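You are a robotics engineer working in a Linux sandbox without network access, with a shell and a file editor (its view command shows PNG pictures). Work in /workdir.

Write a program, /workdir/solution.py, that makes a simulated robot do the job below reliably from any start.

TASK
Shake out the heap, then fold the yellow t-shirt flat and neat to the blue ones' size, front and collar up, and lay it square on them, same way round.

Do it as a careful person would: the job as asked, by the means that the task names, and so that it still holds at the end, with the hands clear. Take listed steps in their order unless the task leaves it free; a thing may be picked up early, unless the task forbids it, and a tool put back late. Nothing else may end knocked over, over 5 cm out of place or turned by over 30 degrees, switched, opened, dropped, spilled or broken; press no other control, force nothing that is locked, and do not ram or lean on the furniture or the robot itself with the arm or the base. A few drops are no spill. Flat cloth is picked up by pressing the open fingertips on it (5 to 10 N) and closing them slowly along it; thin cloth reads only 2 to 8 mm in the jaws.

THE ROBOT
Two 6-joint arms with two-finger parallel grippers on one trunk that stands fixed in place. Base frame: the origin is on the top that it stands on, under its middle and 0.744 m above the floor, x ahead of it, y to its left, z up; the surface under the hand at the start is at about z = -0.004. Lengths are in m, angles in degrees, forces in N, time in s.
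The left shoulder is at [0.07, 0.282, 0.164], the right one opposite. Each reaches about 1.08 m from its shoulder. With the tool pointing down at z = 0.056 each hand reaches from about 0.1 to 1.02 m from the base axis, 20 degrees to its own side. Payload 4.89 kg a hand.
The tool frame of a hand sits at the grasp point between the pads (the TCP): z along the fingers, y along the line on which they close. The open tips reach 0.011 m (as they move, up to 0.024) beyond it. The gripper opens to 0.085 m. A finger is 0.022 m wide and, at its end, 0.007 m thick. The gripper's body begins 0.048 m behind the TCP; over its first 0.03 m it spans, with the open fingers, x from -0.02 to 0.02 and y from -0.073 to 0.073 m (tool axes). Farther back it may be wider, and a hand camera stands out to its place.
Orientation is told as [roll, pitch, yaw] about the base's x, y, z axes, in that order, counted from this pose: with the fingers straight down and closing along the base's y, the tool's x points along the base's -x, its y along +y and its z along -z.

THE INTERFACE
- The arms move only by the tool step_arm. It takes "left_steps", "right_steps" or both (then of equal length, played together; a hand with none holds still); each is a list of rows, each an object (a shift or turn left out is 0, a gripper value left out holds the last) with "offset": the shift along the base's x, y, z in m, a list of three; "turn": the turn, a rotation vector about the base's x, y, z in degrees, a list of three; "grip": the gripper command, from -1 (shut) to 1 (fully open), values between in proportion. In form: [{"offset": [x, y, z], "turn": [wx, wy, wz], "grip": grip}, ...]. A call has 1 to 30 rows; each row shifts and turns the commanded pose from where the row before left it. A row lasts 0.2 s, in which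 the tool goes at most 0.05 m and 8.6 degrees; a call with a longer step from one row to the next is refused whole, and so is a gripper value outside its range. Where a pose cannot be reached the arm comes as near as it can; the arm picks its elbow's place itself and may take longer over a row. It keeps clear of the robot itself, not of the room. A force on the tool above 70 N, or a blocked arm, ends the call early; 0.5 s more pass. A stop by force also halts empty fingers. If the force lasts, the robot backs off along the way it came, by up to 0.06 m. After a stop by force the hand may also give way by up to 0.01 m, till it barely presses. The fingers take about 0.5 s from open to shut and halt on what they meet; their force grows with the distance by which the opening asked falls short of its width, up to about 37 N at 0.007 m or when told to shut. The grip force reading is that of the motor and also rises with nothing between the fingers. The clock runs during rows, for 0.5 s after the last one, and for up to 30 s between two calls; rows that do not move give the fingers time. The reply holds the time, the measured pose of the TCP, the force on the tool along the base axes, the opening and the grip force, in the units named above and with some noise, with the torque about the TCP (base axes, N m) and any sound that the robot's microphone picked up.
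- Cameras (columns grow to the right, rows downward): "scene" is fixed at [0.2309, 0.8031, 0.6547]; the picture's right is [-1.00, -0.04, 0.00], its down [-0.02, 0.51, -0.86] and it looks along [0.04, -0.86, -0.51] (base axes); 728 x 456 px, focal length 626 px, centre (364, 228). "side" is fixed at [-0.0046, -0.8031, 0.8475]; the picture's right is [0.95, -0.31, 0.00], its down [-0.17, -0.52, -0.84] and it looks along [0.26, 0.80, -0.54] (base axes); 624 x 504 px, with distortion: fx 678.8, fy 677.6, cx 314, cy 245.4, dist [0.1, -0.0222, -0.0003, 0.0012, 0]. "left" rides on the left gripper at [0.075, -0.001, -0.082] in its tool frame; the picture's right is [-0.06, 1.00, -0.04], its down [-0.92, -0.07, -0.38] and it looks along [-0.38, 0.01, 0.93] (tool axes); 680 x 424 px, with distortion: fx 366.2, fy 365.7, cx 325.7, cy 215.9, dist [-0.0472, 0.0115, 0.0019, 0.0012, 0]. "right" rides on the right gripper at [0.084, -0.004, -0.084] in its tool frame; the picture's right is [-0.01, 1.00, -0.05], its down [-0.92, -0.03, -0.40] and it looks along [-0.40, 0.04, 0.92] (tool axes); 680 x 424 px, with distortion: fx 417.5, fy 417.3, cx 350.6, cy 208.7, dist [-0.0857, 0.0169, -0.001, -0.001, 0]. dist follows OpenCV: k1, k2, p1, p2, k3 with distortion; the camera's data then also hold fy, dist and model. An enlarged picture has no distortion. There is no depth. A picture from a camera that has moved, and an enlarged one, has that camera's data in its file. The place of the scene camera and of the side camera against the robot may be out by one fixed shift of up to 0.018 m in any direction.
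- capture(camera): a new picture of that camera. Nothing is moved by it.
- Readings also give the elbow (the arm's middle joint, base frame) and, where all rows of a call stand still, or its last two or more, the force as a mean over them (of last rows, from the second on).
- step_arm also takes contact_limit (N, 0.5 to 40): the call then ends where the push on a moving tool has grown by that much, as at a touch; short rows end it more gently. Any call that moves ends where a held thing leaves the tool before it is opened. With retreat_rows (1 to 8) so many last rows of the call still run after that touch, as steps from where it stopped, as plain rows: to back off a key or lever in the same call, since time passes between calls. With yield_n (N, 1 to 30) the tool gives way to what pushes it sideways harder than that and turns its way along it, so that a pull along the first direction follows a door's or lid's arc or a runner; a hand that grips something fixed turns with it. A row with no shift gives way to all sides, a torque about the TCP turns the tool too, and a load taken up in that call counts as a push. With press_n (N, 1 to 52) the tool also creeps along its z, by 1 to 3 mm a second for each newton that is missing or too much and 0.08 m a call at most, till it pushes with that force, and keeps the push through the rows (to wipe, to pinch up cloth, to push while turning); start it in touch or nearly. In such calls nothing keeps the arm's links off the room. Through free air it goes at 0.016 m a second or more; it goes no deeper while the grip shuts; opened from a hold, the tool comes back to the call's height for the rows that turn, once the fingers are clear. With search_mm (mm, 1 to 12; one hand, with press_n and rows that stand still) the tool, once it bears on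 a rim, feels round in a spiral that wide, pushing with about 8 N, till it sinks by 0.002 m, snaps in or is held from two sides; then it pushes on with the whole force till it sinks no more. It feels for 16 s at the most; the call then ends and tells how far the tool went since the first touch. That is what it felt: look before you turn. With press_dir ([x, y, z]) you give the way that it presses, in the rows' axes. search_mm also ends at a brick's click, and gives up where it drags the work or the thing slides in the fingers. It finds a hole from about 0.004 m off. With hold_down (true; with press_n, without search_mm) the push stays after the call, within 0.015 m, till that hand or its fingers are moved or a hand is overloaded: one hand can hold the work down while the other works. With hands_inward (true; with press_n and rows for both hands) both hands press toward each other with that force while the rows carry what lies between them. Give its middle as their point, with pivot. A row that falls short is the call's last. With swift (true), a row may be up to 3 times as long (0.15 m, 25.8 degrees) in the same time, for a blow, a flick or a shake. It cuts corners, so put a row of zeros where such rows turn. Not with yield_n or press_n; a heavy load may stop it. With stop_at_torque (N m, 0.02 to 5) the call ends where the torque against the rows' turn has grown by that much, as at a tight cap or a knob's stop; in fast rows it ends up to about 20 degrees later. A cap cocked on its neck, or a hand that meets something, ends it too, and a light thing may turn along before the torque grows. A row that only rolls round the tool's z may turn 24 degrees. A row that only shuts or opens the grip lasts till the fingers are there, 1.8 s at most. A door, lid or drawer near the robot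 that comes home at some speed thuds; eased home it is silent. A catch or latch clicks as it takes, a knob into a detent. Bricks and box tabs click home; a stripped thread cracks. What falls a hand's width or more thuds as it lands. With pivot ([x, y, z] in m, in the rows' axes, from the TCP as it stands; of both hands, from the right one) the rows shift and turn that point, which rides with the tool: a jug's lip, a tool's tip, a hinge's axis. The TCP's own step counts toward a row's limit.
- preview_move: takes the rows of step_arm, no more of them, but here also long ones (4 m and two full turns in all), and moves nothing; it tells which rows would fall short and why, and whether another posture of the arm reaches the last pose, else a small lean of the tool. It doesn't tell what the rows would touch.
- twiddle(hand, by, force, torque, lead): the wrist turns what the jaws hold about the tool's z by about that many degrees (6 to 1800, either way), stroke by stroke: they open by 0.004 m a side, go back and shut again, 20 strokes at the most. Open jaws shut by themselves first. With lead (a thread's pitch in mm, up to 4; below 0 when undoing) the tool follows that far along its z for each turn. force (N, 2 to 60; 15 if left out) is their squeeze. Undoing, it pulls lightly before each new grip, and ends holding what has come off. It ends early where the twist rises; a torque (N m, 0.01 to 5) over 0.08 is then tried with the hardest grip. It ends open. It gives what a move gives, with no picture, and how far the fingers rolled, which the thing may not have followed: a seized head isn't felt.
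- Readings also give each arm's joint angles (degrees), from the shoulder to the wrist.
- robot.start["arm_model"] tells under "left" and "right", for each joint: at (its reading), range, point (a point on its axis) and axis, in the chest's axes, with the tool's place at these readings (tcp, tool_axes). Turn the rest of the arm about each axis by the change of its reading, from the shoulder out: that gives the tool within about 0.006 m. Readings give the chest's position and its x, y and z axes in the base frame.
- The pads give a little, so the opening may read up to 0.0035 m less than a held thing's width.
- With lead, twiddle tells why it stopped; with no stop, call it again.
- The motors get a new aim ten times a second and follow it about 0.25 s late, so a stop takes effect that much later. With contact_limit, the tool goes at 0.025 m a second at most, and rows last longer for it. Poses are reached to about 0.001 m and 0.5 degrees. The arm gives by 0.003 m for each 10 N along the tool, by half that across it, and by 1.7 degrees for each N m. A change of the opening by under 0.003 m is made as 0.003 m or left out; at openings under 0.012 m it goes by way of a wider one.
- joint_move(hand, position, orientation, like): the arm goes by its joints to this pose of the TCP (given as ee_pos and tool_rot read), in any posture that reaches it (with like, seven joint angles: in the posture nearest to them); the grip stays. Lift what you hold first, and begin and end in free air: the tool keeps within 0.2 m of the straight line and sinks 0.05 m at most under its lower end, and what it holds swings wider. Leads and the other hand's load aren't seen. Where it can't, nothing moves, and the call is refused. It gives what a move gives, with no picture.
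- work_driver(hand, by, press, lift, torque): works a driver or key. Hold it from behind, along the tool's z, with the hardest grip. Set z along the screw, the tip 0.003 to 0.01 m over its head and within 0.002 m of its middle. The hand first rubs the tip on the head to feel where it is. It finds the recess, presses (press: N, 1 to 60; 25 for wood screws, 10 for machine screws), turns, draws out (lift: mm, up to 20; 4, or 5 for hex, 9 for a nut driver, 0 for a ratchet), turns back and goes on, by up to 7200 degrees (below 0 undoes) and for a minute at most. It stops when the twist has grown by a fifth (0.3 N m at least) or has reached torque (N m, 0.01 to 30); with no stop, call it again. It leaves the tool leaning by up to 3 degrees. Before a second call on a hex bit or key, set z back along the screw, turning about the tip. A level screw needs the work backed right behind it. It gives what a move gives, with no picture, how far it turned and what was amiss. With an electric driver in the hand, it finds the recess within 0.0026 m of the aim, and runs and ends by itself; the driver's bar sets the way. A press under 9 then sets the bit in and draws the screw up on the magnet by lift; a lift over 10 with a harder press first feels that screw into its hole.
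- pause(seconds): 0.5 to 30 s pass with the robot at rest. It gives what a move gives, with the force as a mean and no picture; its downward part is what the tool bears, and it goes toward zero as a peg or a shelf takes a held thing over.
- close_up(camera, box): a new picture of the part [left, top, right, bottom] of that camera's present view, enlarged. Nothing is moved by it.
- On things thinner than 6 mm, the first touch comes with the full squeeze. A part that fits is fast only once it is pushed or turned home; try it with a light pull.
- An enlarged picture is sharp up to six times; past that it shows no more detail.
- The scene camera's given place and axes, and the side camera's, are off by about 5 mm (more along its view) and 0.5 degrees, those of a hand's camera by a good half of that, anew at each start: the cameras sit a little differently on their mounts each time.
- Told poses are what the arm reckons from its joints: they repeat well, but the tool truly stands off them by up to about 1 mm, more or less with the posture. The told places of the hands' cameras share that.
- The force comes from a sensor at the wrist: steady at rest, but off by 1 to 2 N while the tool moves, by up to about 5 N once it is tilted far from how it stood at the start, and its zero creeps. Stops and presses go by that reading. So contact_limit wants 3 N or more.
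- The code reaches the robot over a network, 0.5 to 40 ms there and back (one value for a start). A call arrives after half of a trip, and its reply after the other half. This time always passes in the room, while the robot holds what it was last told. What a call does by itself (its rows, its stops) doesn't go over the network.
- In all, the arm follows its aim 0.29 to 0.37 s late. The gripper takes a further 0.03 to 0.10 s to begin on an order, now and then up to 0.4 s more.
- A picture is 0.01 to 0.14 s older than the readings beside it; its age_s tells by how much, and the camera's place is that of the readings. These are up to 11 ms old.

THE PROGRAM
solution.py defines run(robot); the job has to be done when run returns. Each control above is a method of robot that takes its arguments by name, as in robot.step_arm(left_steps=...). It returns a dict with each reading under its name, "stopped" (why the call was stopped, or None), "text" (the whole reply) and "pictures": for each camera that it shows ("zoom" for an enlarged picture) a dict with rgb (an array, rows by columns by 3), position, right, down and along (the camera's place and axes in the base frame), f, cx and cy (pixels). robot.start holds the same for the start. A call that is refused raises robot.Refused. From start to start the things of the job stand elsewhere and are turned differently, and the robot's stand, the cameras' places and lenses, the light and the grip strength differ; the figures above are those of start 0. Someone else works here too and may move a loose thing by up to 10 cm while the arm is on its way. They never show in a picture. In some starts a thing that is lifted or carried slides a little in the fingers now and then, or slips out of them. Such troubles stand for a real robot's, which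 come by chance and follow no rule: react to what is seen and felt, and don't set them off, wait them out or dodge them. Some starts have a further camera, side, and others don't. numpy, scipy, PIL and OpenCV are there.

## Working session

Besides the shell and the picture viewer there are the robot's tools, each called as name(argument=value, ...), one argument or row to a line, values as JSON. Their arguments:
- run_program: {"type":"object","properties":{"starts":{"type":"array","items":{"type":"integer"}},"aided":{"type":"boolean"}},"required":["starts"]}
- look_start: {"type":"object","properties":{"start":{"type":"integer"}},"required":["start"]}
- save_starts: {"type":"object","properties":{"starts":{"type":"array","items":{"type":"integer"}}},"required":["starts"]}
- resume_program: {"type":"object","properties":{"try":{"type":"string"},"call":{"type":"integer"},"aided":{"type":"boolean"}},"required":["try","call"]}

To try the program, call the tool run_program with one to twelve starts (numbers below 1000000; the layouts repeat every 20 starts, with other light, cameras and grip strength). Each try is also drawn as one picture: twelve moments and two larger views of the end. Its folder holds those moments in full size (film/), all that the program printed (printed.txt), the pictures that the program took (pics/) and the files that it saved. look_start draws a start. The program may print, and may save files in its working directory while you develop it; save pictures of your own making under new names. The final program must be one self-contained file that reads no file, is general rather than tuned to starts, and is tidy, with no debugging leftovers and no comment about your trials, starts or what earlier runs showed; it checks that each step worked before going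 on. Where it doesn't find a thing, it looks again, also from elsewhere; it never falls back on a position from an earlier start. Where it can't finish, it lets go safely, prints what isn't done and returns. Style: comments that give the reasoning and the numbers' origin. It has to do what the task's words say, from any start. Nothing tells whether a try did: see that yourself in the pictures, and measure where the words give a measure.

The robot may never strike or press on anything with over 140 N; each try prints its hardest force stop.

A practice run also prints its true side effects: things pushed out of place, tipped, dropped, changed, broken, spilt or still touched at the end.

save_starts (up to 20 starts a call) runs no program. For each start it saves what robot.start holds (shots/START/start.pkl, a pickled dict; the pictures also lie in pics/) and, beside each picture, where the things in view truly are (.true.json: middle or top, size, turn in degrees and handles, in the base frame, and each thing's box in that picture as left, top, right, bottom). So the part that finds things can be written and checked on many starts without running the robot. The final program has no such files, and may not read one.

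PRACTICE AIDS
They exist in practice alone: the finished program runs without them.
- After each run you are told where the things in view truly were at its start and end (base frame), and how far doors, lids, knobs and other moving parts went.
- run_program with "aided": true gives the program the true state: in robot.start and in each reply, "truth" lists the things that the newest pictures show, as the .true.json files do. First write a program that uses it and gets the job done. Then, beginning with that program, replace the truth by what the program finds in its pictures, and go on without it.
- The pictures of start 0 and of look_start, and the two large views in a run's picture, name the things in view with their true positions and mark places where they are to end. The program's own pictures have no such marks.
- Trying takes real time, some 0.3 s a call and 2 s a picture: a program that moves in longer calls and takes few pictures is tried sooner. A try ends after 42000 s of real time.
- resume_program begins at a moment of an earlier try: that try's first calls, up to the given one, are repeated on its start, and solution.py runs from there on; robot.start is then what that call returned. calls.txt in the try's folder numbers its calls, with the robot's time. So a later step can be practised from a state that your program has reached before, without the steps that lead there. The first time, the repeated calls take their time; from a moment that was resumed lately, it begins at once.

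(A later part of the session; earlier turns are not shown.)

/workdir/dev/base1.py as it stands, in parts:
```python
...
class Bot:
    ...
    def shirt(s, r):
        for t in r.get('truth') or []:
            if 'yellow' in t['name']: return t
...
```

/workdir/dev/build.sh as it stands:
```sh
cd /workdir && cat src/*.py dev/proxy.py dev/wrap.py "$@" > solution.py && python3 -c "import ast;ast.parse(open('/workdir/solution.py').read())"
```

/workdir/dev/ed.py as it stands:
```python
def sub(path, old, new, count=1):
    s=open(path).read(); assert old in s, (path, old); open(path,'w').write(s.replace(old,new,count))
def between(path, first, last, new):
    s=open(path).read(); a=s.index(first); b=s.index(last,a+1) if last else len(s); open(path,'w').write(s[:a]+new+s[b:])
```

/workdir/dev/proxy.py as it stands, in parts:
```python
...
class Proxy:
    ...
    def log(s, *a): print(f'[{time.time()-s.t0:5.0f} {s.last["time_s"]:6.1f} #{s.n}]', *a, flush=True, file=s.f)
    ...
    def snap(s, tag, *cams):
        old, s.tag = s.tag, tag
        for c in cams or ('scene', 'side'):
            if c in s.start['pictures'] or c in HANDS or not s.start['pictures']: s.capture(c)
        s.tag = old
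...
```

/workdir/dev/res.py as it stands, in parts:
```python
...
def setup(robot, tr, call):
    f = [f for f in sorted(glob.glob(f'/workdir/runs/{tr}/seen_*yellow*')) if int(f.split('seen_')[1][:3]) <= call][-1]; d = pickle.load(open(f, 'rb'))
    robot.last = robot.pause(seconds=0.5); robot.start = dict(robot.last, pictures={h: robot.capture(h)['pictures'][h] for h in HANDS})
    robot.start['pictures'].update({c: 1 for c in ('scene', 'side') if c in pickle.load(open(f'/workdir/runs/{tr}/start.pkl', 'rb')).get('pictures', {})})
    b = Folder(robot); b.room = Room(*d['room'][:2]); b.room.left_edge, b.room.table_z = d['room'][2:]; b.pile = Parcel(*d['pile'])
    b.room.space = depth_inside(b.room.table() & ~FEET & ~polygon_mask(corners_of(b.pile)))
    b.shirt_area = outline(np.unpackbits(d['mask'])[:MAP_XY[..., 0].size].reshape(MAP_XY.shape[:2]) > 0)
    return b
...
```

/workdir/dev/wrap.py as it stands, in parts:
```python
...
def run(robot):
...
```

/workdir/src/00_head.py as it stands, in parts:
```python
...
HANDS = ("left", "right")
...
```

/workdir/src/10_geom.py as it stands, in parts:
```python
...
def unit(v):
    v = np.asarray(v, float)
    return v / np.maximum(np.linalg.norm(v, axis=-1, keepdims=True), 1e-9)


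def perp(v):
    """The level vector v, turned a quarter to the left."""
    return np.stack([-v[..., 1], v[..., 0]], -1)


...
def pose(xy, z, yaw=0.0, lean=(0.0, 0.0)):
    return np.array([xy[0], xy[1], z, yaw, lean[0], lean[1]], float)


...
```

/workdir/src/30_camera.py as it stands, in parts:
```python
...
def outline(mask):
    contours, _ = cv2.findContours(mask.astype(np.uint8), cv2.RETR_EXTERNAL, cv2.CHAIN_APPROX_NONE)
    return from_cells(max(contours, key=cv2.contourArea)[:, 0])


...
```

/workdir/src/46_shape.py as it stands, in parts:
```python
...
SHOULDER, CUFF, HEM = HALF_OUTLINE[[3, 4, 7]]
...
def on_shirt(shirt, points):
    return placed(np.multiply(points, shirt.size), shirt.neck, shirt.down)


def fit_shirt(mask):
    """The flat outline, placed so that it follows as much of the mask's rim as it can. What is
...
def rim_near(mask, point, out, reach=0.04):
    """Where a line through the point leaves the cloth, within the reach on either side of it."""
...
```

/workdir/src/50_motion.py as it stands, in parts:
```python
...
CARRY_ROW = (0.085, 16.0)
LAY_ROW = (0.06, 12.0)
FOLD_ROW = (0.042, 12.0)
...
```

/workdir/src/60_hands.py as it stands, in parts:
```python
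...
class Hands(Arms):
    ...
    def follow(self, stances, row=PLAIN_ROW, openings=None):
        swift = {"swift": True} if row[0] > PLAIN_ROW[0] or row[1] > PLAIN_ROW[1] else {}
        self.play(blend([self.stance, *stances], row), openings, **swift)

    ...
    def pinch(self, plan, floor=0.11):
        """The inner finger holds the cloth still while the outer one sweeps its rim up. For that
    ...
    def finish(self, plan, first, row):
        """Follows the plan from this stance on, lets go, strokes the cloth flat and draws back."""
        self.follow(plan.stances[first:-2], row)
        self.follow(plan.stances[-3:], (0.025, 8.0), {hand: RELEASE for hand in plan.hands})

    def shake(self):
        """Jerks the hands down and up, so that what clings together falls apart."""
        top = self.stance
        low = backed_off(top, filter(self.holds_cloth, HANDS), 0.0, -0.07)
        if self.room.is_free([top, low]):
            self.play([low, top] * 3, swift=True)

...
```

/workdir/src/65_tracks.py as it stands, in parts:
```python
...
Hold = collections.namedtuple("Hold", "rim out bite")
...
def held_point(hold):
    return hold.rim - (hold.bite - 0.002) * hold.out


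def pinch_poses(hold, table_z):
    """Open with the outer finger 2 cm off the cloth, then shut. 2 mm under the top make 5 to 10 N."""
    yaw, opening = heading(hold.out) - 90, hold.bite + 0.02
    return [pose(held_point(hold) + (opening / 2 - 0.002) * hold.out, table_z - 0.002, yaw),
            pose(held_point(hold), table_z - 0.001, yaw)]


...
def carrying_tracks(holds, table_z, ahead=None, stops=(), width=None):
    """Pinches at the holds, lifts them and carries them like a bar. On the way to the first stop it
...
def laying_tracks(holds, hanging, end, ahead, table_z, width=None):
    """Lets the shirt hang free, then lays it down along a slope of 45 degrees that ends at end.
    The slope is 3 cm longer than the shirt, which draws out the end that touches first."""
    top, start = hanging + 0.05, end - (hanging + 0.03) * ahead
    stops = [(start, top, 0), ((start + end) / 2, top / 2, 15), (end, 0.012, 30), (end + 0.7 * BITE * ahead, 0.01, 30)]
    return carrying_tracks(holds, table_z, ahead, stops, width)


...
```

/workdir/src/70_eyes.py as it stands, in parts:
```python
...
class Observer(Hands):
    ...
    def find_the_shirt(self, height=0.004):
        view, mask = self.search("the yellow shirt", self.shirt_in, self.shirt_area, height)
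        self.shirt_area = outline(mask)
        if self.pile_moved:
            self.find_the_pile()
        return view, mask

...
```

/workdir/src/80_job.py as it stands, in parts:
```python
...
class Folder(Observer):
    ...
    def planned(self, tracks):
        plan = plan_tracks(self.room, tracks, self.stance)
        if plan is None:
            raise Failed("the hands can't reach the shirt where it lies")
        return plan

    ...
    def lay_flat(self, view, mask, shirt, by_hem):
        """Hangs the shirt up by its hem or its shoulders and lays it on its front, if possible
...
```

View /workdir/my/m.png

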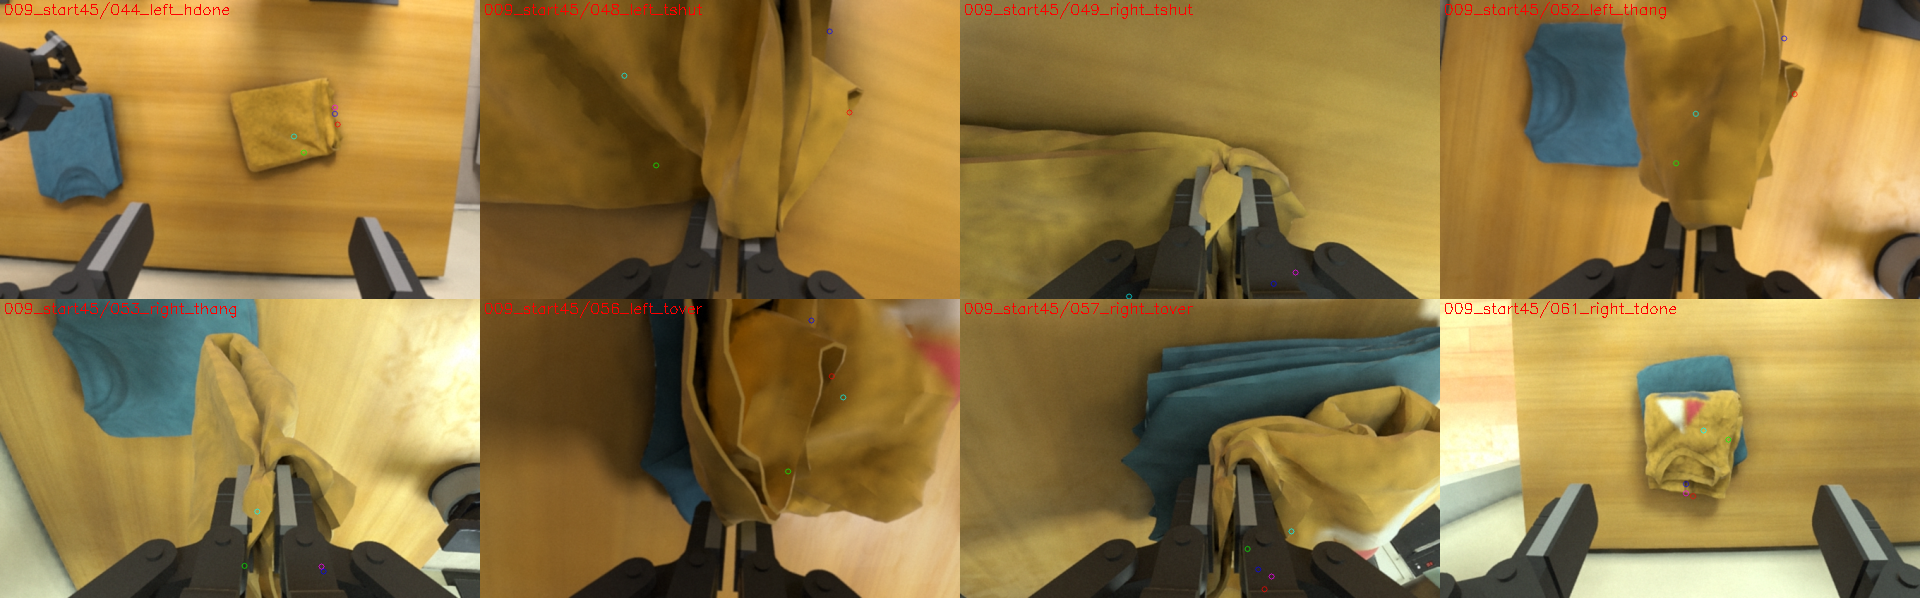

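```bash
cd /workdir && cat > dev/e12.py <<'E'
def sleeve_hold(shirt, side, mask, back=0.022, bite=0.022):
    a, c = on_shirt(shirt, np.array([SHOULDER, CUFF]) * [1, side]); r = unit(c - a); out = side * perp(r)
    end = rim_near(mask, (a + c) / 2 - 0.012 * out, r, 0.08)
    return Hold(rim_near(mask, end - (0.008 + back) * r, out), out, bite), r, (end - a) @ r
def untuck_track(hold, r, tz, way, side):
    track = pinch_poses(hold, tz); p = held_point(hold)
    for dr, do, z, lr, lo, yaw in way: track.append(pose(p + dr * r + do * hold.out, tz + z, track[0][3] - side * yaw, lr * r + lo * hold.out))
    return np.array(track)
WAYS = {1: [(-0.005, -0.03, 0.085, -30, 0, 0), (-0.04, 0, 0.008, -30, 15, 0), (-0.04, 0.012, 0.008, -30, 15, 0)],
        -1: [(-0.015, -0.025, 0.085, -30, 0, 50), (-0.015, -0.005, 0.02, -30, 15, 40), (-0.01, 0, 0.008, -30, 15, 0), (-0.01, 0.012, 0.008, -30, 15, 0)]}
def cuff_track(shirt, side, mask, tz):
    a, c = on_shirt(shirt, np.array([SHOULDER, CUFF]) * [1, side]); out = side * perp(shirt.down)
    rim = outline(mask); far = rim @ out
    hold = Hold(rim_near(mask, rim[far > far.max() - 0.006].mean(0), out), out, 0.024)
    track = pinch_poses(hold, tz); end = c - 0.014 * out; yaw = track[0][3]
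    return np.array(track + [pose((held_point(hold) + end) / 2, tz + 0.04, yaw, 15 * out), pose(end, tz + 0.008, yaw, 30 * out), pose(end + 0.016 * out, tz + 0.008, yaw, 30 * out)])
def dev_run(robot):
    b = setup(robot, '014_start78', 70)
    v, mask = b.find_the_shirt(); shirt = fit_shirt(mask)
    for side in (1, -1):
        hold, r, end = sleeve_hold(shirt, side, mask); robot.log(side, hold, end)
        plan = b.planned([untuck_track(hold, r, b.room.table_z, WAYS[side], side)]); h = plan.hands[0]
        b.pinch(plan)
        b.follow(plan.stances[3:4], FOLD_ROW); robot.snap(f'up', h)
        b.finish(plan, 4, FOLD_ROW); robot.tag = 'after'
    v, mask = b.find_the_shirt(); shirt = fit_shirt(mask)
    plan = b.planned([cuff_track(shirt, side, mask, b.room.table_z) for side in (1, -1)])
    b.pinch(plan); b.finish(plan, 3, FOLD_ROW); b.find_the_shirt()
E
sh dev/build.sh dev/res.py dev/e12.py
```

```text
(no output)
```

resume_program(
  try="014_start78",
  call=70,
  aided=true,
)

```text
start 78: the program ran to its end; ended at 182 s after 30 calls; force stops 0; side effects: none; picture: runs/018_start78/film.png
truly, at the start (base frame, m): yellow t-shirt middle [0.141, 0.123, 0.026], its own corners (two of the hem, then the upper outer ends) [[0.107, 0.122, 0.004], [0.129, 0.107, -0.003], [0.168, 0.022, -0.003], [0.147, 0.226, -0.003]], the middle of its top edge [0.188, 0.125, -0.003], 21% lying open; folded blue t-shirt middle [0.311, -0.188, 0.026]; folded blue t-shirt middle [0.305, -0.182, 0.005]
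truly, at the end (base frame, m): yellow t-shirt middle [0.375, 0.127, 0.001], its own corners (two of the hem, then the upper outer ends) [[0.299, 0.376, 0.011], [0.591, 0.271, 0.008], [0.564, 0.001, -0.003], [0.132, 0.097, -0.002]], the middle of its top edge [0.326, -0.041, -0.003], 83% lying open; folded blue t-shirt middle [0.311, -0.188, 0.026]; folded blue t-shirt middle [0.305, -0.182, 0.005]
```

```bash
cd /workdir; R=$(ls -d runs/* | tail -n 1); cut -c1-200 $R/log.txt | grep -v ' cap \|r swift\|r l:'; python3 dev/seen.py 3 0.3 2 $R/seen_*yellow*
```

```text
[    3  141.2 #5] 1 Hold(rim=array([0.20390822, 0.05611756]), out=array([-0.78351602, -0.62137158]), bite=0.022) 0.0650053839640386
[    3  141.2 #5] == planned [0.03, ['left'], '<(7, 2, 6)>'] cpu 0.0
[   59  152.8 #12] -1 Hold(rim=array([ 0.53493216, -0.04135888]), out=array([ 0.29959717, -0.95406579]), bite=0.022) 0.07500538396403855
[   59  152.8 #12] == planned [0.069, ['left'], '<(8, 2, 6)>'] cpu 0.0
[  120  166.8 #21] == planned [4.022, ['left', 'right'], '<(7, 2, 6)>'] cpu 0.0
[  198  182.2 #30] END
```

View /workdir/my/m.png

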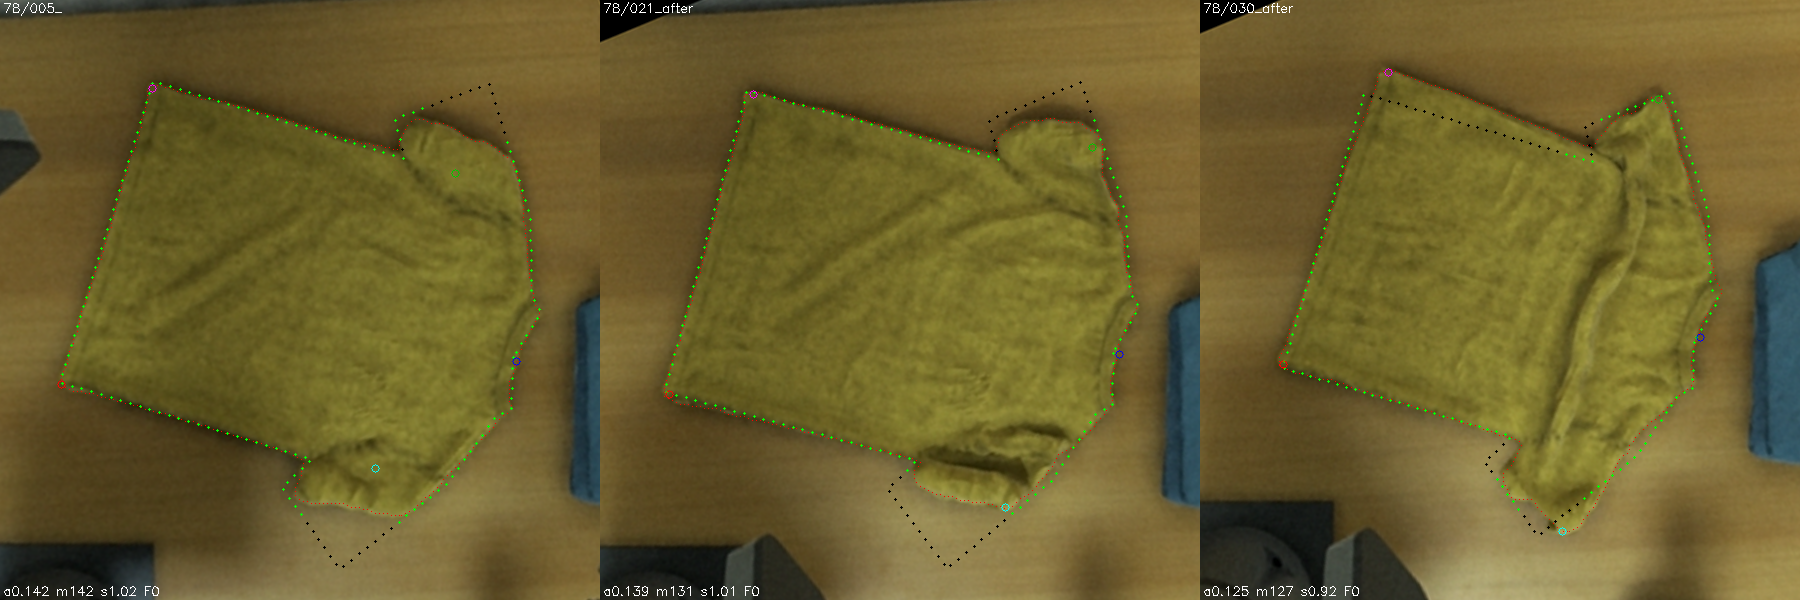

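```bash
cd /workdir && python3 - <<'E'
import glob,re,subprocess
L=[]
for d in sorted(glob.glob('runs/01[2-4]_start*')):
    S=sorted(glob.glob(d+'/seen_*yellow*'))
    for a,b in zip(S,S[1:]):
        if 'lay_flat' in b: L+=[a,b]
    print(d,re.findall(r'>> lay_flat.*(True|False)',open(d+'/log.txt').read()))
print(len(L)); subprocess.run(['python3','dev/seen.py','8','0.3','0.8']+L)
E
```

```text
runs/012_start45 []
runs/013_start45 []
runs/014_start60 ['False', 'True']
runs/014_start61 ['False']
runs/014_start64 ['False']
runs/014_start65 []
runs/014_start66 ['True', 'True', 'True', 'True']
runs/014_start68 ['True']
runs/014_start73 ['False', 'True']
runs/014_start74 ['False']
runs/014_start75 []
runs/014_start77 ['False']
runs/014_start78 ['True', 'True']
runs/014_start79 []
22
```

View /workdir/my/m.png

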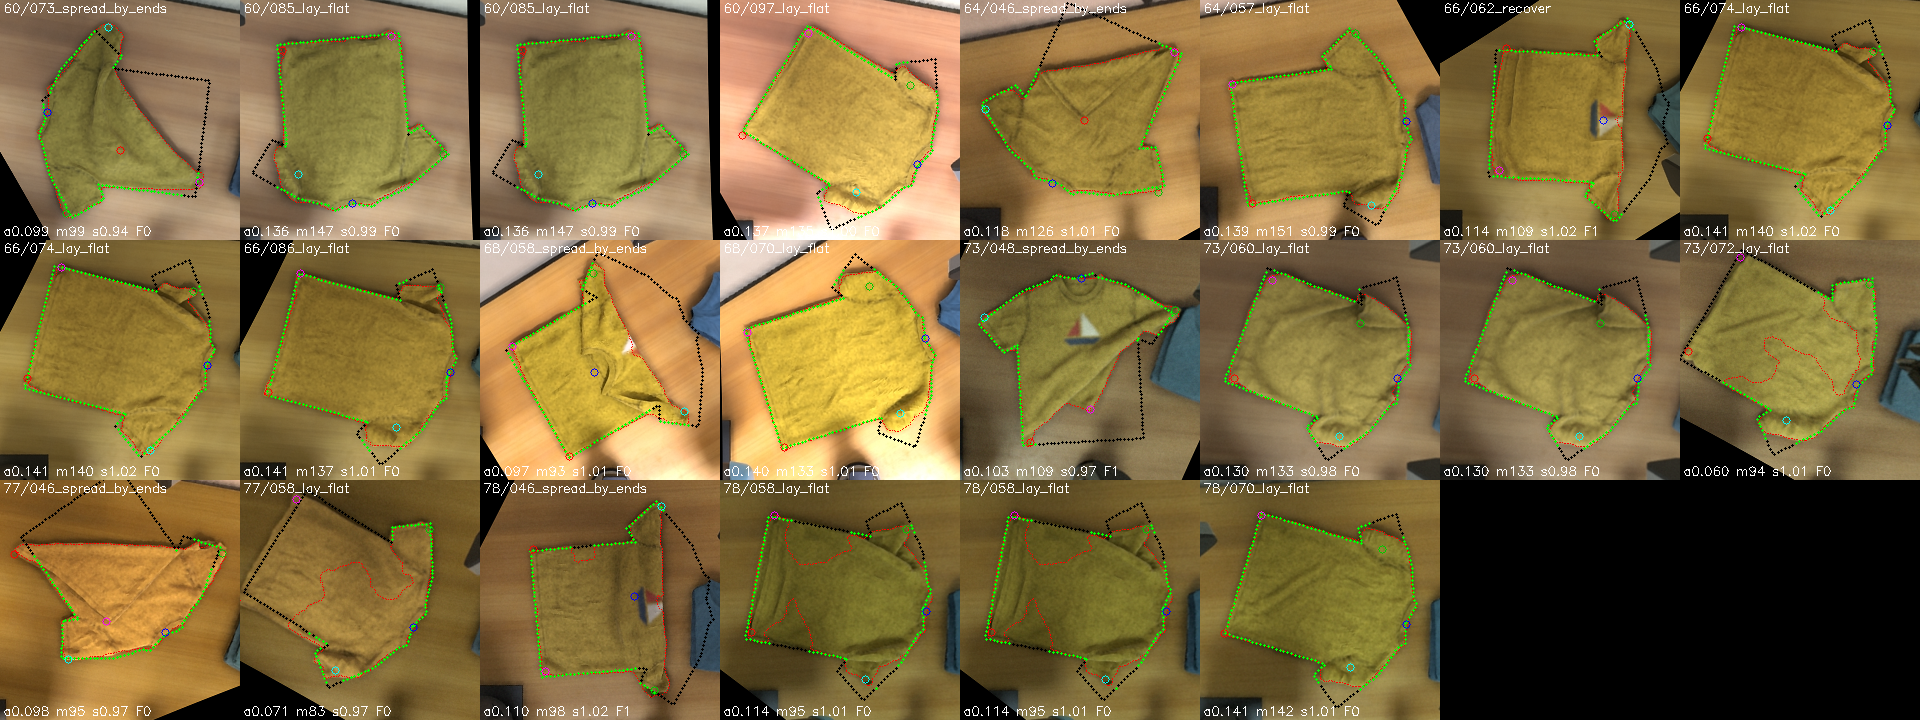

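```bash
cd /workdir && cat > dev/e13.py <<'E'
def by_shoulders(b, robot, mask, shirt, along, yaw, flip=False, shake=True, snaps=True):
    holds = []; tz = b.room.table_z
    P = SHOULDER + along * unit(CUFF - SHOULDER)
    for side in (-1, 1):
        across = side * perp(shirt.down); out = unit(0.5 * across - shirt.down)
        holds.append(Hold(rim_near(mask, on_shirt(shirt, P * [1, side]), out), out, 0.024))
    held = P[0] + 0.02; hanging = HEM[0] - held
    end = shirt.neck + held * shirt.down; ahead = -shirt.down
    tr = laying_tracks(holds, hanging, end, ahead, tz)
    tr[0, 3:-2, 3] += yaw; tr[1, 3:-2, 3] -= yaw
    low = tr[:, -3] + 0.6 * (tr[:, -2] - tr[:, -3]); low[:, 3] = tr[:, -3, 3]
    tr = np.insert(tr, tr.shape[1] - 2, low, axis=1)
    plan = b.planned(tr); robot.log(np.round(plan.stances, 2).reshape(-1, 12).tolist())
    b.pinch(plan); b.follow(plan.stances[3:-5], CARRY_ROW)
    if shake: b.shake()
    b.follow(plan.stances[-5:-4], LAY_ROW); robot.snap('mid', *HANDS)
    b.follow(plan.stances[-4:-3], LAY_ROW); robot.snap('low', *HANDS)
    b.finish(plan, -3, LAY_ROW)
def dev_run(robot):
    b = setup(robot, '014_start78', 70)
    v, mask = b.find_the_shirt(); shirt = fit_shirt(mask)
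    for along, yaw in ((0.01, 35), (0.035, 35)):
        by_shoulders(b, robot, mask, shirt, along, yaw)
        v, mask = b.find_the_shirt(); shirt = fit_shirt(mask)
E
sh dev/build.sh dev/res.py dev/e13.py
cat > dev/show.sh <<'E'
cd /workdir; R=$(ls -d runs/* | tail -n 1); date; cut -c1-${W:-200} $R/log.txt | grep -v ' cap \|r swift\|r l:'
python3 dev/seen.py ${1:-4} 0.3 1.6 $R/seen_*yellow*; cp my/m.png my/m1.png
F=$(ls $R/cap_* | grep "${2:-zzz}"); if [ -n "$F" ]; then python3 dev/caps.py 4 480 $F; python3 -c "
import cv2,numpy as np
a,b=cv2.imread('my/m1.png'),cv2.imread('my/m.png'); w=max(a.shape[1],b.shape[1]); cv2.imwrite('my/m.png',np.vstack([np.pad(x,((0,0),(0,w-x.shape[1]),(0,0))) for x in (a,b)]))"; fi
E
```

```text
(no output)
```

resume_program(
  try="014_start78",
  call=70,
  aided=true,
)

```text
start 78: the program ran to its end; ended at 185 s after 37 calls; force stops 0; side effects: none; picture: runs/019_start78/film.png
truly, at the start (base frame, m): yellow t-shirt middle [0.141, 0.123, 0.026], its own corners (two of the hem, then the upper outer ends) [[0.107, 0.122, 0.004], [0.129, 0.107, -0.003], [0.168, 0.022, -0.003], [0.147, 0.226, -0.003]], the middle of its top edge [0.188, 0.125, -0.003], 21% lying open; folded blue t-shirt middle [0.311, -0.188, 0.026]; folded blue t-shirt middle [0.305, -0.182, 0.005]
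truly, at the end (base frame, m): yellow t-shirt middle [0.408, 0.163, -0.001], its own corners (two of the hem, then the upper outer ends) [[0.318, 0.427, 0.004], [0.621, 0.332, 0.005], [0.596, -0.014, -0.003], [0.206, 0.117, -0.003]], the middle of its top edge [0.35, -0.02, -0.003], 95% lying open; folded blue t-shirt middle [0.311, -0.188, 0.026]; folded blue t-shirt middle [0.305, -0.182, 0.005]
```

```bash
cd /workdir && W=1500 sh dev/show.sh 4 'mid\|_low'
```

```text
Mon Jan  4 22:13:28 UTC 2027
[    3  141.2 #5] == planned [1.769, ['left', 'right'], '<(12, 2, 6)>'] cpu 0.0
[    3  141.2 #5] [[0.5, -0.05, 0.07, 9.46, 0.0, -0.0, 0.22, 0.04, 0.07, 136.32, -0.0, 0.0], [0.5, -0.05, 0.02, 9.46, 0.0, -0.0, 0.22, 0.04, 0.02, 136.32, -0.0, 0.0], [0.5, -0.03, 0.02, 9.46, 0.0, -0.0, 0.23, 0.05, 0.02, 136.32, -0.0, 0.0], [0.51, 0.01, 0.17, 9.46, 0.0, -0.0, 0.25, 0.09, 0.17, 136.32, -0.0, 0.0], [0.54, 0.1, 0.44, 44.46, 0.0, -0.0, 0.27, 0.18, 0.44, 101.32, -0.0, 0.0], [0.57, 0.23, 0.44, 44.46, -7.0, 7.14, 0.31, 0.3, 0.44, 101.32, -5.54, -8.32], [0.61, 0.35, 0.44, 44.46, -7.0, 7.14, 0.35, 0.42, 0.44, 101.32, -6.4, -32.37], [0.55, 0.16, 0.23, 44.46, -7.14, -7.0, 0.29, 0.23, 0.23, 101.32, -6.4, -18.95], [0.52, 0.04, 0.11, 44.46, -5.36, -19.27, 0.25, 0.12, 0.11, 101.32, -6.4, -18.95], [0.49, -0.04, 0.03, 9.46, -7.45, -32.15, 0.23, 0.04, 0.03, 136.32, -11.92, -30.77], [0.49, -0.06, 0.04, 9.46, -7.45, -32.15, 0.22, 0.02, 0.04, 136.32, -11.92, -30.77], [0.48, -0.08, 0.08, 9.46, -7.45, -32.15, 0.22, 0.0, 0.08, 136.32, -11.92, -30.77]]
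[  148  163.1 #21] == planned [3.071, ['right', 'left'], '<(12, 2, 6)>'] cpu 0.0
[  148  163.1 #21] [[0.2, 0.07, 0.07, -44.42, -0.0, 0.0, 0.52, -0.03, 0.07, 8.71, 0.0, -0.0], [0.2, 0.07, 0.02, -44.42, -0.0, 0.0, 0.52, -0.03, 0.02, 8.71, 0.0, -0.0], [0.22, 0.09, 0.02, -44.42, -0.0, 0.0, 0.52, -0.01, 0.02, 8.71, 0.0, -0.0], [0.23, 0.12, 0.17, -44.42, -0.0, 0.0, 0.53, 0.02, 0.17, 8.71, 0.0, -0.0], [0.25, 0.21, 0.42, -79.16, -0.0, 0.0, 0.56, 0.11, 0.42, 43.97, 0.0, -0.0], [0.29, 0.33, 0.42, -78.89, -0.0, 0.0, 0.59, 0.23, 0.43, 44.24, -14.33, -13.95], [0.33, 0.45, 0.42, -78.62, -0.0, 0.0, 0.62, 0.34, 0.43, 44.51, -32.81, -32.25], [0.27, 0.26, 0.22, -78.62, -5.54, -8.33, 0.57, 0.16, 0.23, 44.51, -14.26, -14.02], [0.23, 0.15, 0.11, -78.62, -6.39, -18.95, 0.54, 0.05, 0.11, 44.51, -5.34, -19.27], [0.21, 0.07, 0.03, -43.62, -11.89, -30.78, 0.52, -0.03, 0.03, 9.51, -7.42, -32.16], [0.2, 0.05, 0.04, -43.62, -11.89, -30.78, 0.51, -0.04, 0.04, 9.51, -7.42, -32.16], [0.2, 0.04, 0.08, -43.62, -11.89, -30.78, 0.51, -0.06, 0.08, 9.51, -7.42, -32.16]]
[  296  185.0 #37] END
```

View /workdir/my/m.png

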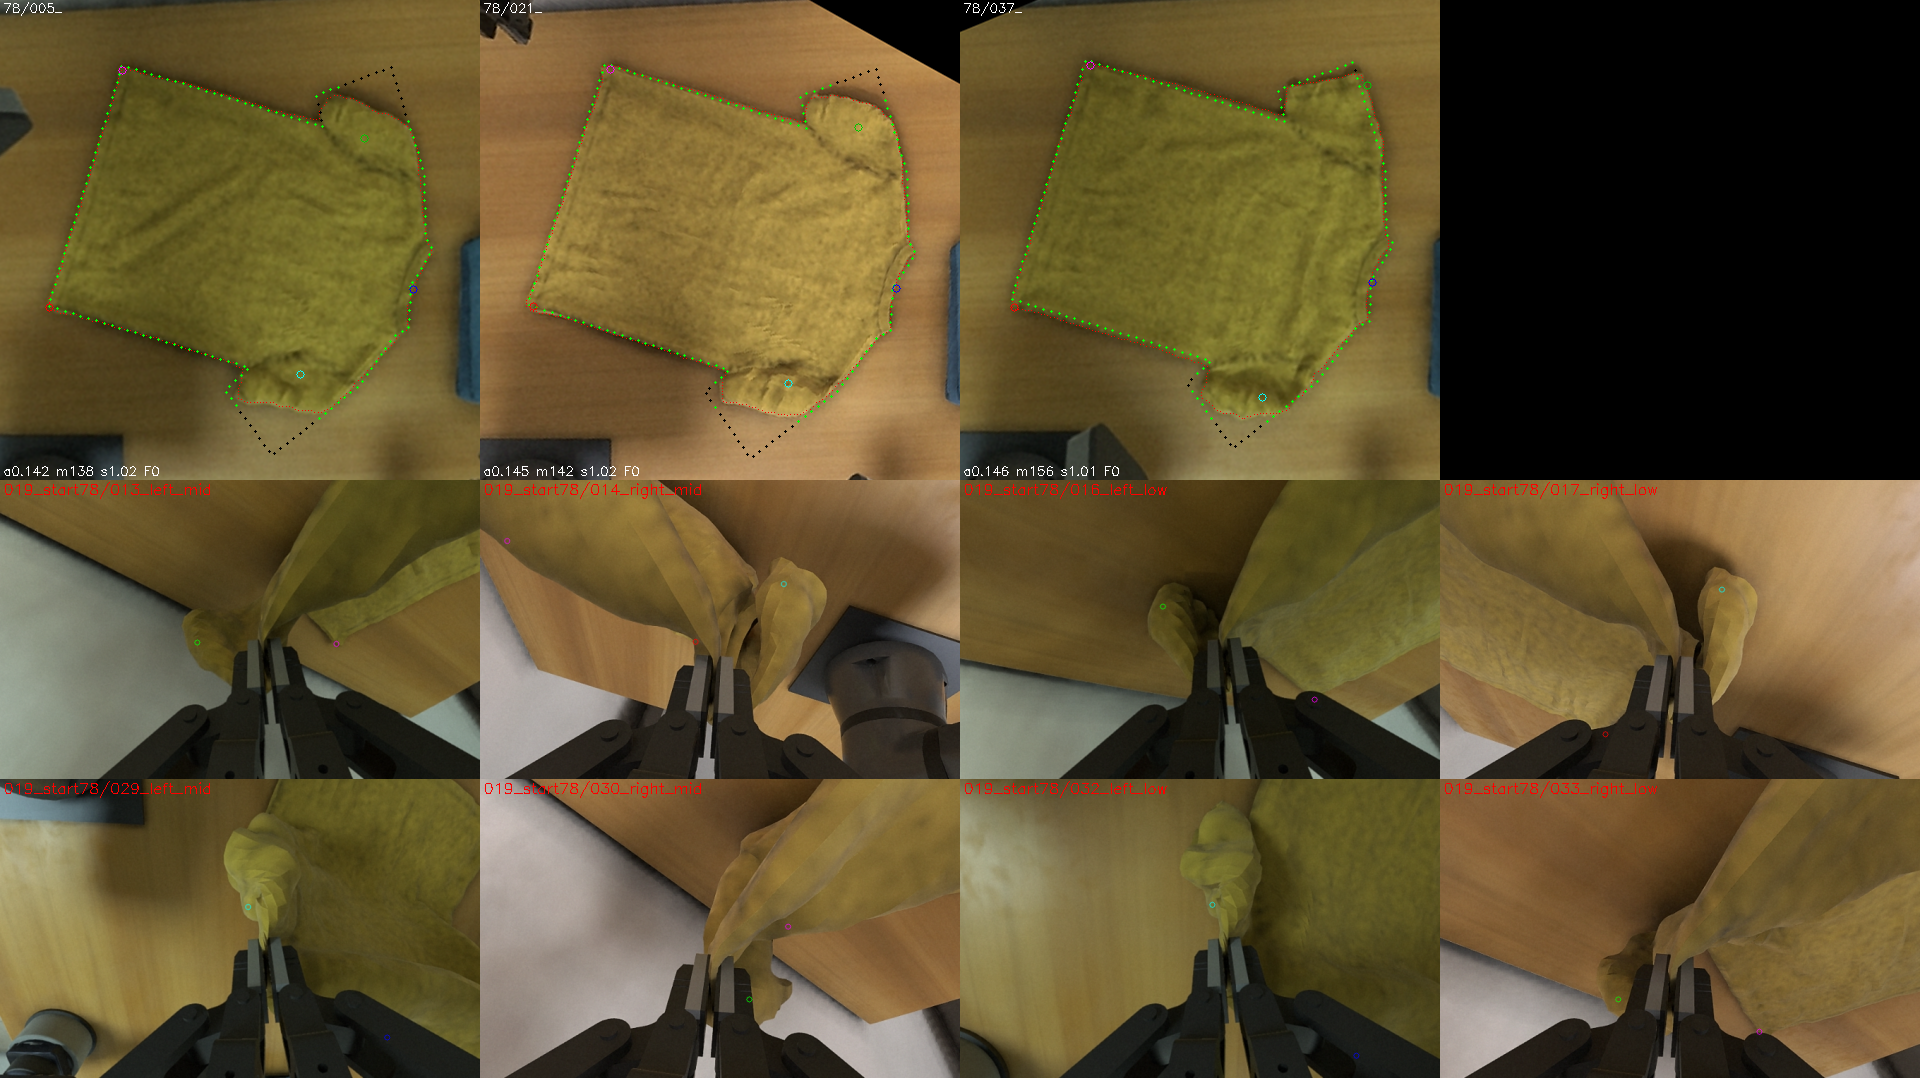

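```bash
cd /workdir && cat > dev/e13.py <<'E'
def sleeve_hold(shirt, side, mask, most):
    a, c = on_shirt(shirt, np.array([SHOULDER, CUFF]) * [1, side]); r = unit(c - a); out = side * perp(r)
    end = (rim_near(mask, (a + c) / 2 - 0.012 * out, r, 0.08) - a) @ r
    return Hold(rim_near(mask, a + min(most, end - 0.024) * r, out), out, 0.024), end
def by_shoulders(b, robot, mask, shirt, most, yaw, lean, wider):
    tz = b.room.table_z
    holds, ends = zip(*[sleeve_hold(shirt, side, mask, most) for side in (-1, 1)]); robot.log(ends)
    mid = np.mean([held_point(h) for h in holds], 0); hanging = 0.2; ahead = -shirt.down
    width = np.linalg.norm(held_point(holds[0]) - held_point(holds[1]))
    stops = [(mid - 0.21 * ahead, 0.21, 0), (mid - 0.09 * ahead, 0.1, 15), (mid + 0.01 * ahead, 0.012, 30), (mid + 0.03 * ahead, 0.01, 30)]
    tr = np.delete(carrying_tracks(holds, tz, ahead, stops, width + wider), [2, 3, 4], 1)
    tr[0, 2:-2, 3] += yaw; tr[1, 2:-2, 3] -= yaw
    tr[0, 2:-2, 4:] -= lean * perp(ahead); tr[1, 2:-2, 4:] += lean * perp(ahead)
    plan = b.planned(tr); robot.log(np.round(plan.stances, 2).reshape(-1, 12).tolist()[3:6])
    b.pinch(plan); b.follow(plan.stances[3:4], CARRY_ROW); robot.snap('mid', *HANDS)
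    b.finish(plan, 4, LAY_ROW)
def dev_run(robot):
    b = setup(robot, '014_start78', 70)
    v, mask = b.find_the_shirt(); shirt = fit_shirt(mask)
    for a in ((0.06, 0, 0, 0.0), (0.06, 0, 0, 0.0), (0.075, 0, 0, 0.0)):
        by_shoulders(b, robot, mask, shirt, *a)
        v, mask = b.find_the_shirt(); shirt = fit_shirt(mask)
E
sh dev/build.sh dev/res.py dev/e13.py
```

```text
(no output)
```

resume_program(
  try="014_start78",
  call=70,
  aided=true,
)

```text
start 78: the program ran to its end; ended at 184 s after 35 calls; force stops 0; side effects: none; picture: runs/020_start78/film.png
truly, at the start (base frame, m): yellow t-shirt middle [0.141, 0.123, 0.026], its own corners (two of the hem, then the upper outer ends) [[0.107, 0.122, 0.004], [0.129, 0.107, -0.003], [0.168, 0.022, -0.003], [0.147, 0.226, -0.003]], the middle of its top edge [0.188, 0.125, -0.003], 21% lying open; folded blue t-shirt middle [0.311, -0.188, 0.026]; folded blue t-shirt middle [0.305, -0.182, 0.005]
truly, at the end (base frame, m): yellow t-shirt middle [0.406, 0.152, 0.002], its own corners (two of the hem, then the upper outer ends) [[0.326, 0.405, 0.013], [0.619, 0.304, 0.004], [0.567, -0.044, 0.004], [0.184, 0.091, 0.006]], the middle of its top edge [0.379, 0.013, -0.003], 83% lying open; folded blue t-shirt middle [0.311, -0.188, 0.026]; folded blue t-shirt middle [0.305, -0.182, 0.005]
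```

```bash
cd /workdir && W=400 sh dev/show.sh 4 'mid\|_low'
```

```text
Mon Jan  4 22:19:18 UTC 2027
[    4  141.2 #5] (np.float64(0.0750391477867624), np.float64(0.0640391477867625))
[    4  141.2 #5] == planned [0.526, ['right', 'left'], '<(8, 2, 6)>'] cpu 0.0
[    4  141.2 #5] [[0.28, 0.28, 0.23, -52.69, -0.0, 0.0, 0.59, 0.18, 0.23, 16.32, 0.0, -0.0], [0.24, 0.16, 0.12, -52.69, -1.34, -9.91, 0.56, 0.06, 0.12, 16.32, -4.8, -8.77], [0.21, 0.05, 0.04, -52.69, -4.42, -32.7, 0.53, -0.04, 0.04, 16.32, -4.73, -19.43]]
[   93  155.7 #15] (np.float64(0.11120675885278927), np.float64(0.10620675885278918))
[   93  155.7 #15] == planned [0.65, ['right', 'left'], '<(8, 2, 6)>'] cpu 0.0
[   93  155.7 #15] [[0.27, 0.3, 0.23, -53.28, -0.0, 0.0, 0.61, 0.18, 0.23, 15.74, -4.89, -8.72], [0.23, 0.18, 0.12, -53.28, -1.44, -9.9, 0.57, 0.07, 0.12, 15.74, -4.89, -8.72], [0.2, 0.07, 0.04, -53.28, -4.75, -32.66, 0.54, -0.03, 0.04, 15.74, -4.93, -19.38]]
[  192  169.9 #25] (np.float64(0.12576912528266213), np.float64(0.094769125282662))
[  192  169.9 #25] == planned [0.66, ['right', 'left'], '<(8, 2, 6)>'] cpu 0.0
[  192  169.9 #25] [[0.26, 0.3, 0.23, -52.97, -0.0, 0.0, 0.61, 0.18, 0.23, 16.04, -9.61, -2.76], [0.22, 0.18, 0.12, -52.97, -1.39, -9.9, 0.57, 0.07, 0.12, 16.04, -4.84, -8.75], [0.19, 0.08, 0.04, -52.97, -7.81, -18.41, 0.54, -0.04, 0.04, 16.04, -15.98, -28.87]]
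[  297  184.0 #35] END
```

View /workdir/my/m.png

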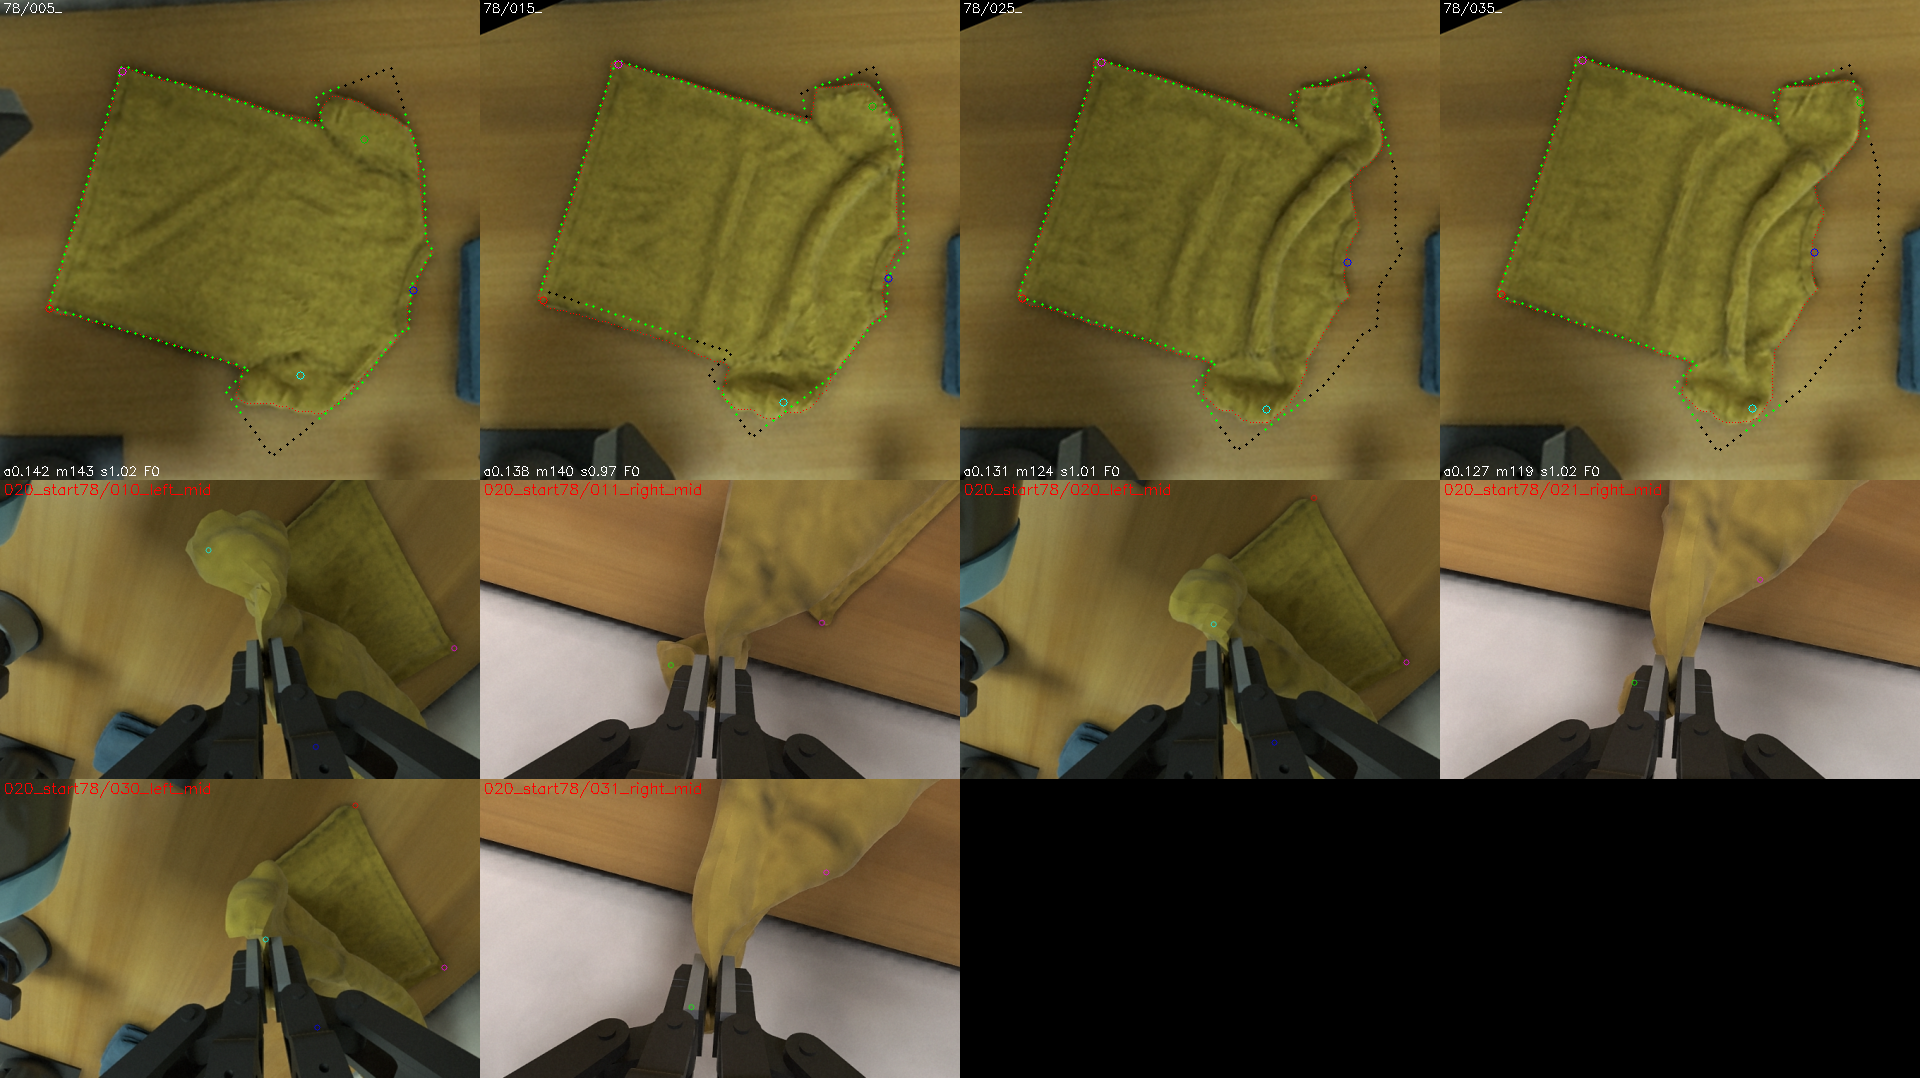

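```bash
cd /workdir && python3 - <<'E'
exec(open('dev/ed.py').read())
sub('dev/e13.py',"(mid + 0.01 * ahead, 0.012, 30), (mid + 0.03","(mid, 0.014, 25), (mid + 0.015 * ahead, 0.012, 30), (mid + 0.035")
sub('dev/e13.py',"((0.06, 0, 0, 0.0), (0.06, 0, 0, 0.0), (0.075, 0, 0, 0.0))","((0.036, 45, 0, 0.0), (0.036, 45, 25, 0.0), (0.03, 75, 0, 0.0))")
E
sh dev/build.sh dev/res.py dev/e13.py
```

```text
(no output)
```

resume_program(
  try="014_start78",
  call=70,
  aided=true,
)

```text
start 78: the program ran to its end; ended at 188 s after 35 calls; force stops 0; side effects: none; picture: runs/021_start78/film.png
truly, at the start (base frame, m): yellow t-shirt middle [0.141, 0.123, 0.026], its own corners (two of the hem, then the upper outer ends) [[0.107, 0.122, 0.004], [0.129, 0.107, -0.003], [0.168, 0.022, -0.003], [0.147, 0.226, -0.003]], the middle of its top edge [0.188, 0.125, -0.003], 21% lying open; folded blue t-shirt middle [0.311, -0.188, 0.026]; folded blue t-shirt middle [0.305, -0.182, 0.005]
truly, at the end (base frame, m): yellow t-shirt middle [0.396, 0.127, 0.0], its own corners (two of the hem, then the upper outer ends) [[0.315, 0.387, 0.013], [0.609, 0.291, 0.004], [0.502, 0.008, 0.017], [0.187, 0.112, 0.008]], the middle of its top edge [0.343, -0.047, -0.003], 89% lying open; folded blue t-shirt middle [0.311, -0.188, 0.026]; folded blue t-shirt middle [0.305, -0.182, 0.005]
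```

```bash
cd /workdir && W=400 sh dev/show.sh 4 'mid\|_low'
```

```text
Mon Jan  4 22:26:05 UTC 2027
[    4  141.2 #5] (np.float64(0.07504241841124051), np.float64(0.06604241841124045))
[    4  141.2 #5] == planned [0.44, ['right', 'left'], '<(9, 2, 6)>'] cpu 0.0
[    4  141.2 #5] [[0.28, 0.27, 0.23, -96.26, 0.0, 0.0, 0.58, 0.18, 0.23, 62.76, 0.0, -0.0], [0.25, 0.15, 0.12, -96.26, -1.09, -9.94, 0.54, 0.06, 0.12, 62.76, -4.58, -8.89], [0.22, 0.06, 0.04, -96.26, -2.18, -19.88, 0.52, -0.03, 0.04, 62.76, -9.16, -17.78]]
[  107  156.8 #15] (np.float64(0.12409599892810343), np.float64(0.06509599892810342))
[  107  156.8 #15] == planned [1.702, ['right', 'left'], '<(9, 2, 6)>'] cpu 0.0
[  107  156.8 #15] [[0.29, 0.27, 0.23, -97.33, 19.84, -2.55, 0.57, 0.18, 0.23, 61.69, -17.61, 9.49], [0.25, 0.15, 0.12, -97.33, 15.9, -12.13, 0.53, 0.06, 0.12, 61.69, -19.99, -0.59], [0.22, 0.07, 0.04, -97.33, 7.71, -18.45, 0.5, -0.03, 0.04, 61.69, -31.61, -9.48]]
[  220  171.9 #25] (np.float64(0.060941591401922554), np.float64(0.07194159140192251))
[  220  171.9 #25] == planned [0.468, ['right', 'left'], '<(9, 2, 6)>'] cpu 0.0
[  220  171.9 #25] [[0.28, 0.26, 0.23, -127.28, 0.0, 0.0, 0.57, 0.17, 0.23, 91.74, 0.0, 0.0], [0.24, 0.14, 0.12, -127.28, -6.06, -7.96, 0.53, 0.05, 0.12, 91.74, 0.3, -10.0], [0.21, 0.05, 0.04, -127.28, -2.53, -19.84, 0.5, -0.04, 0.04, 91.74, -9.47, -17.62]]
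[  358  187.7 #35] END
```

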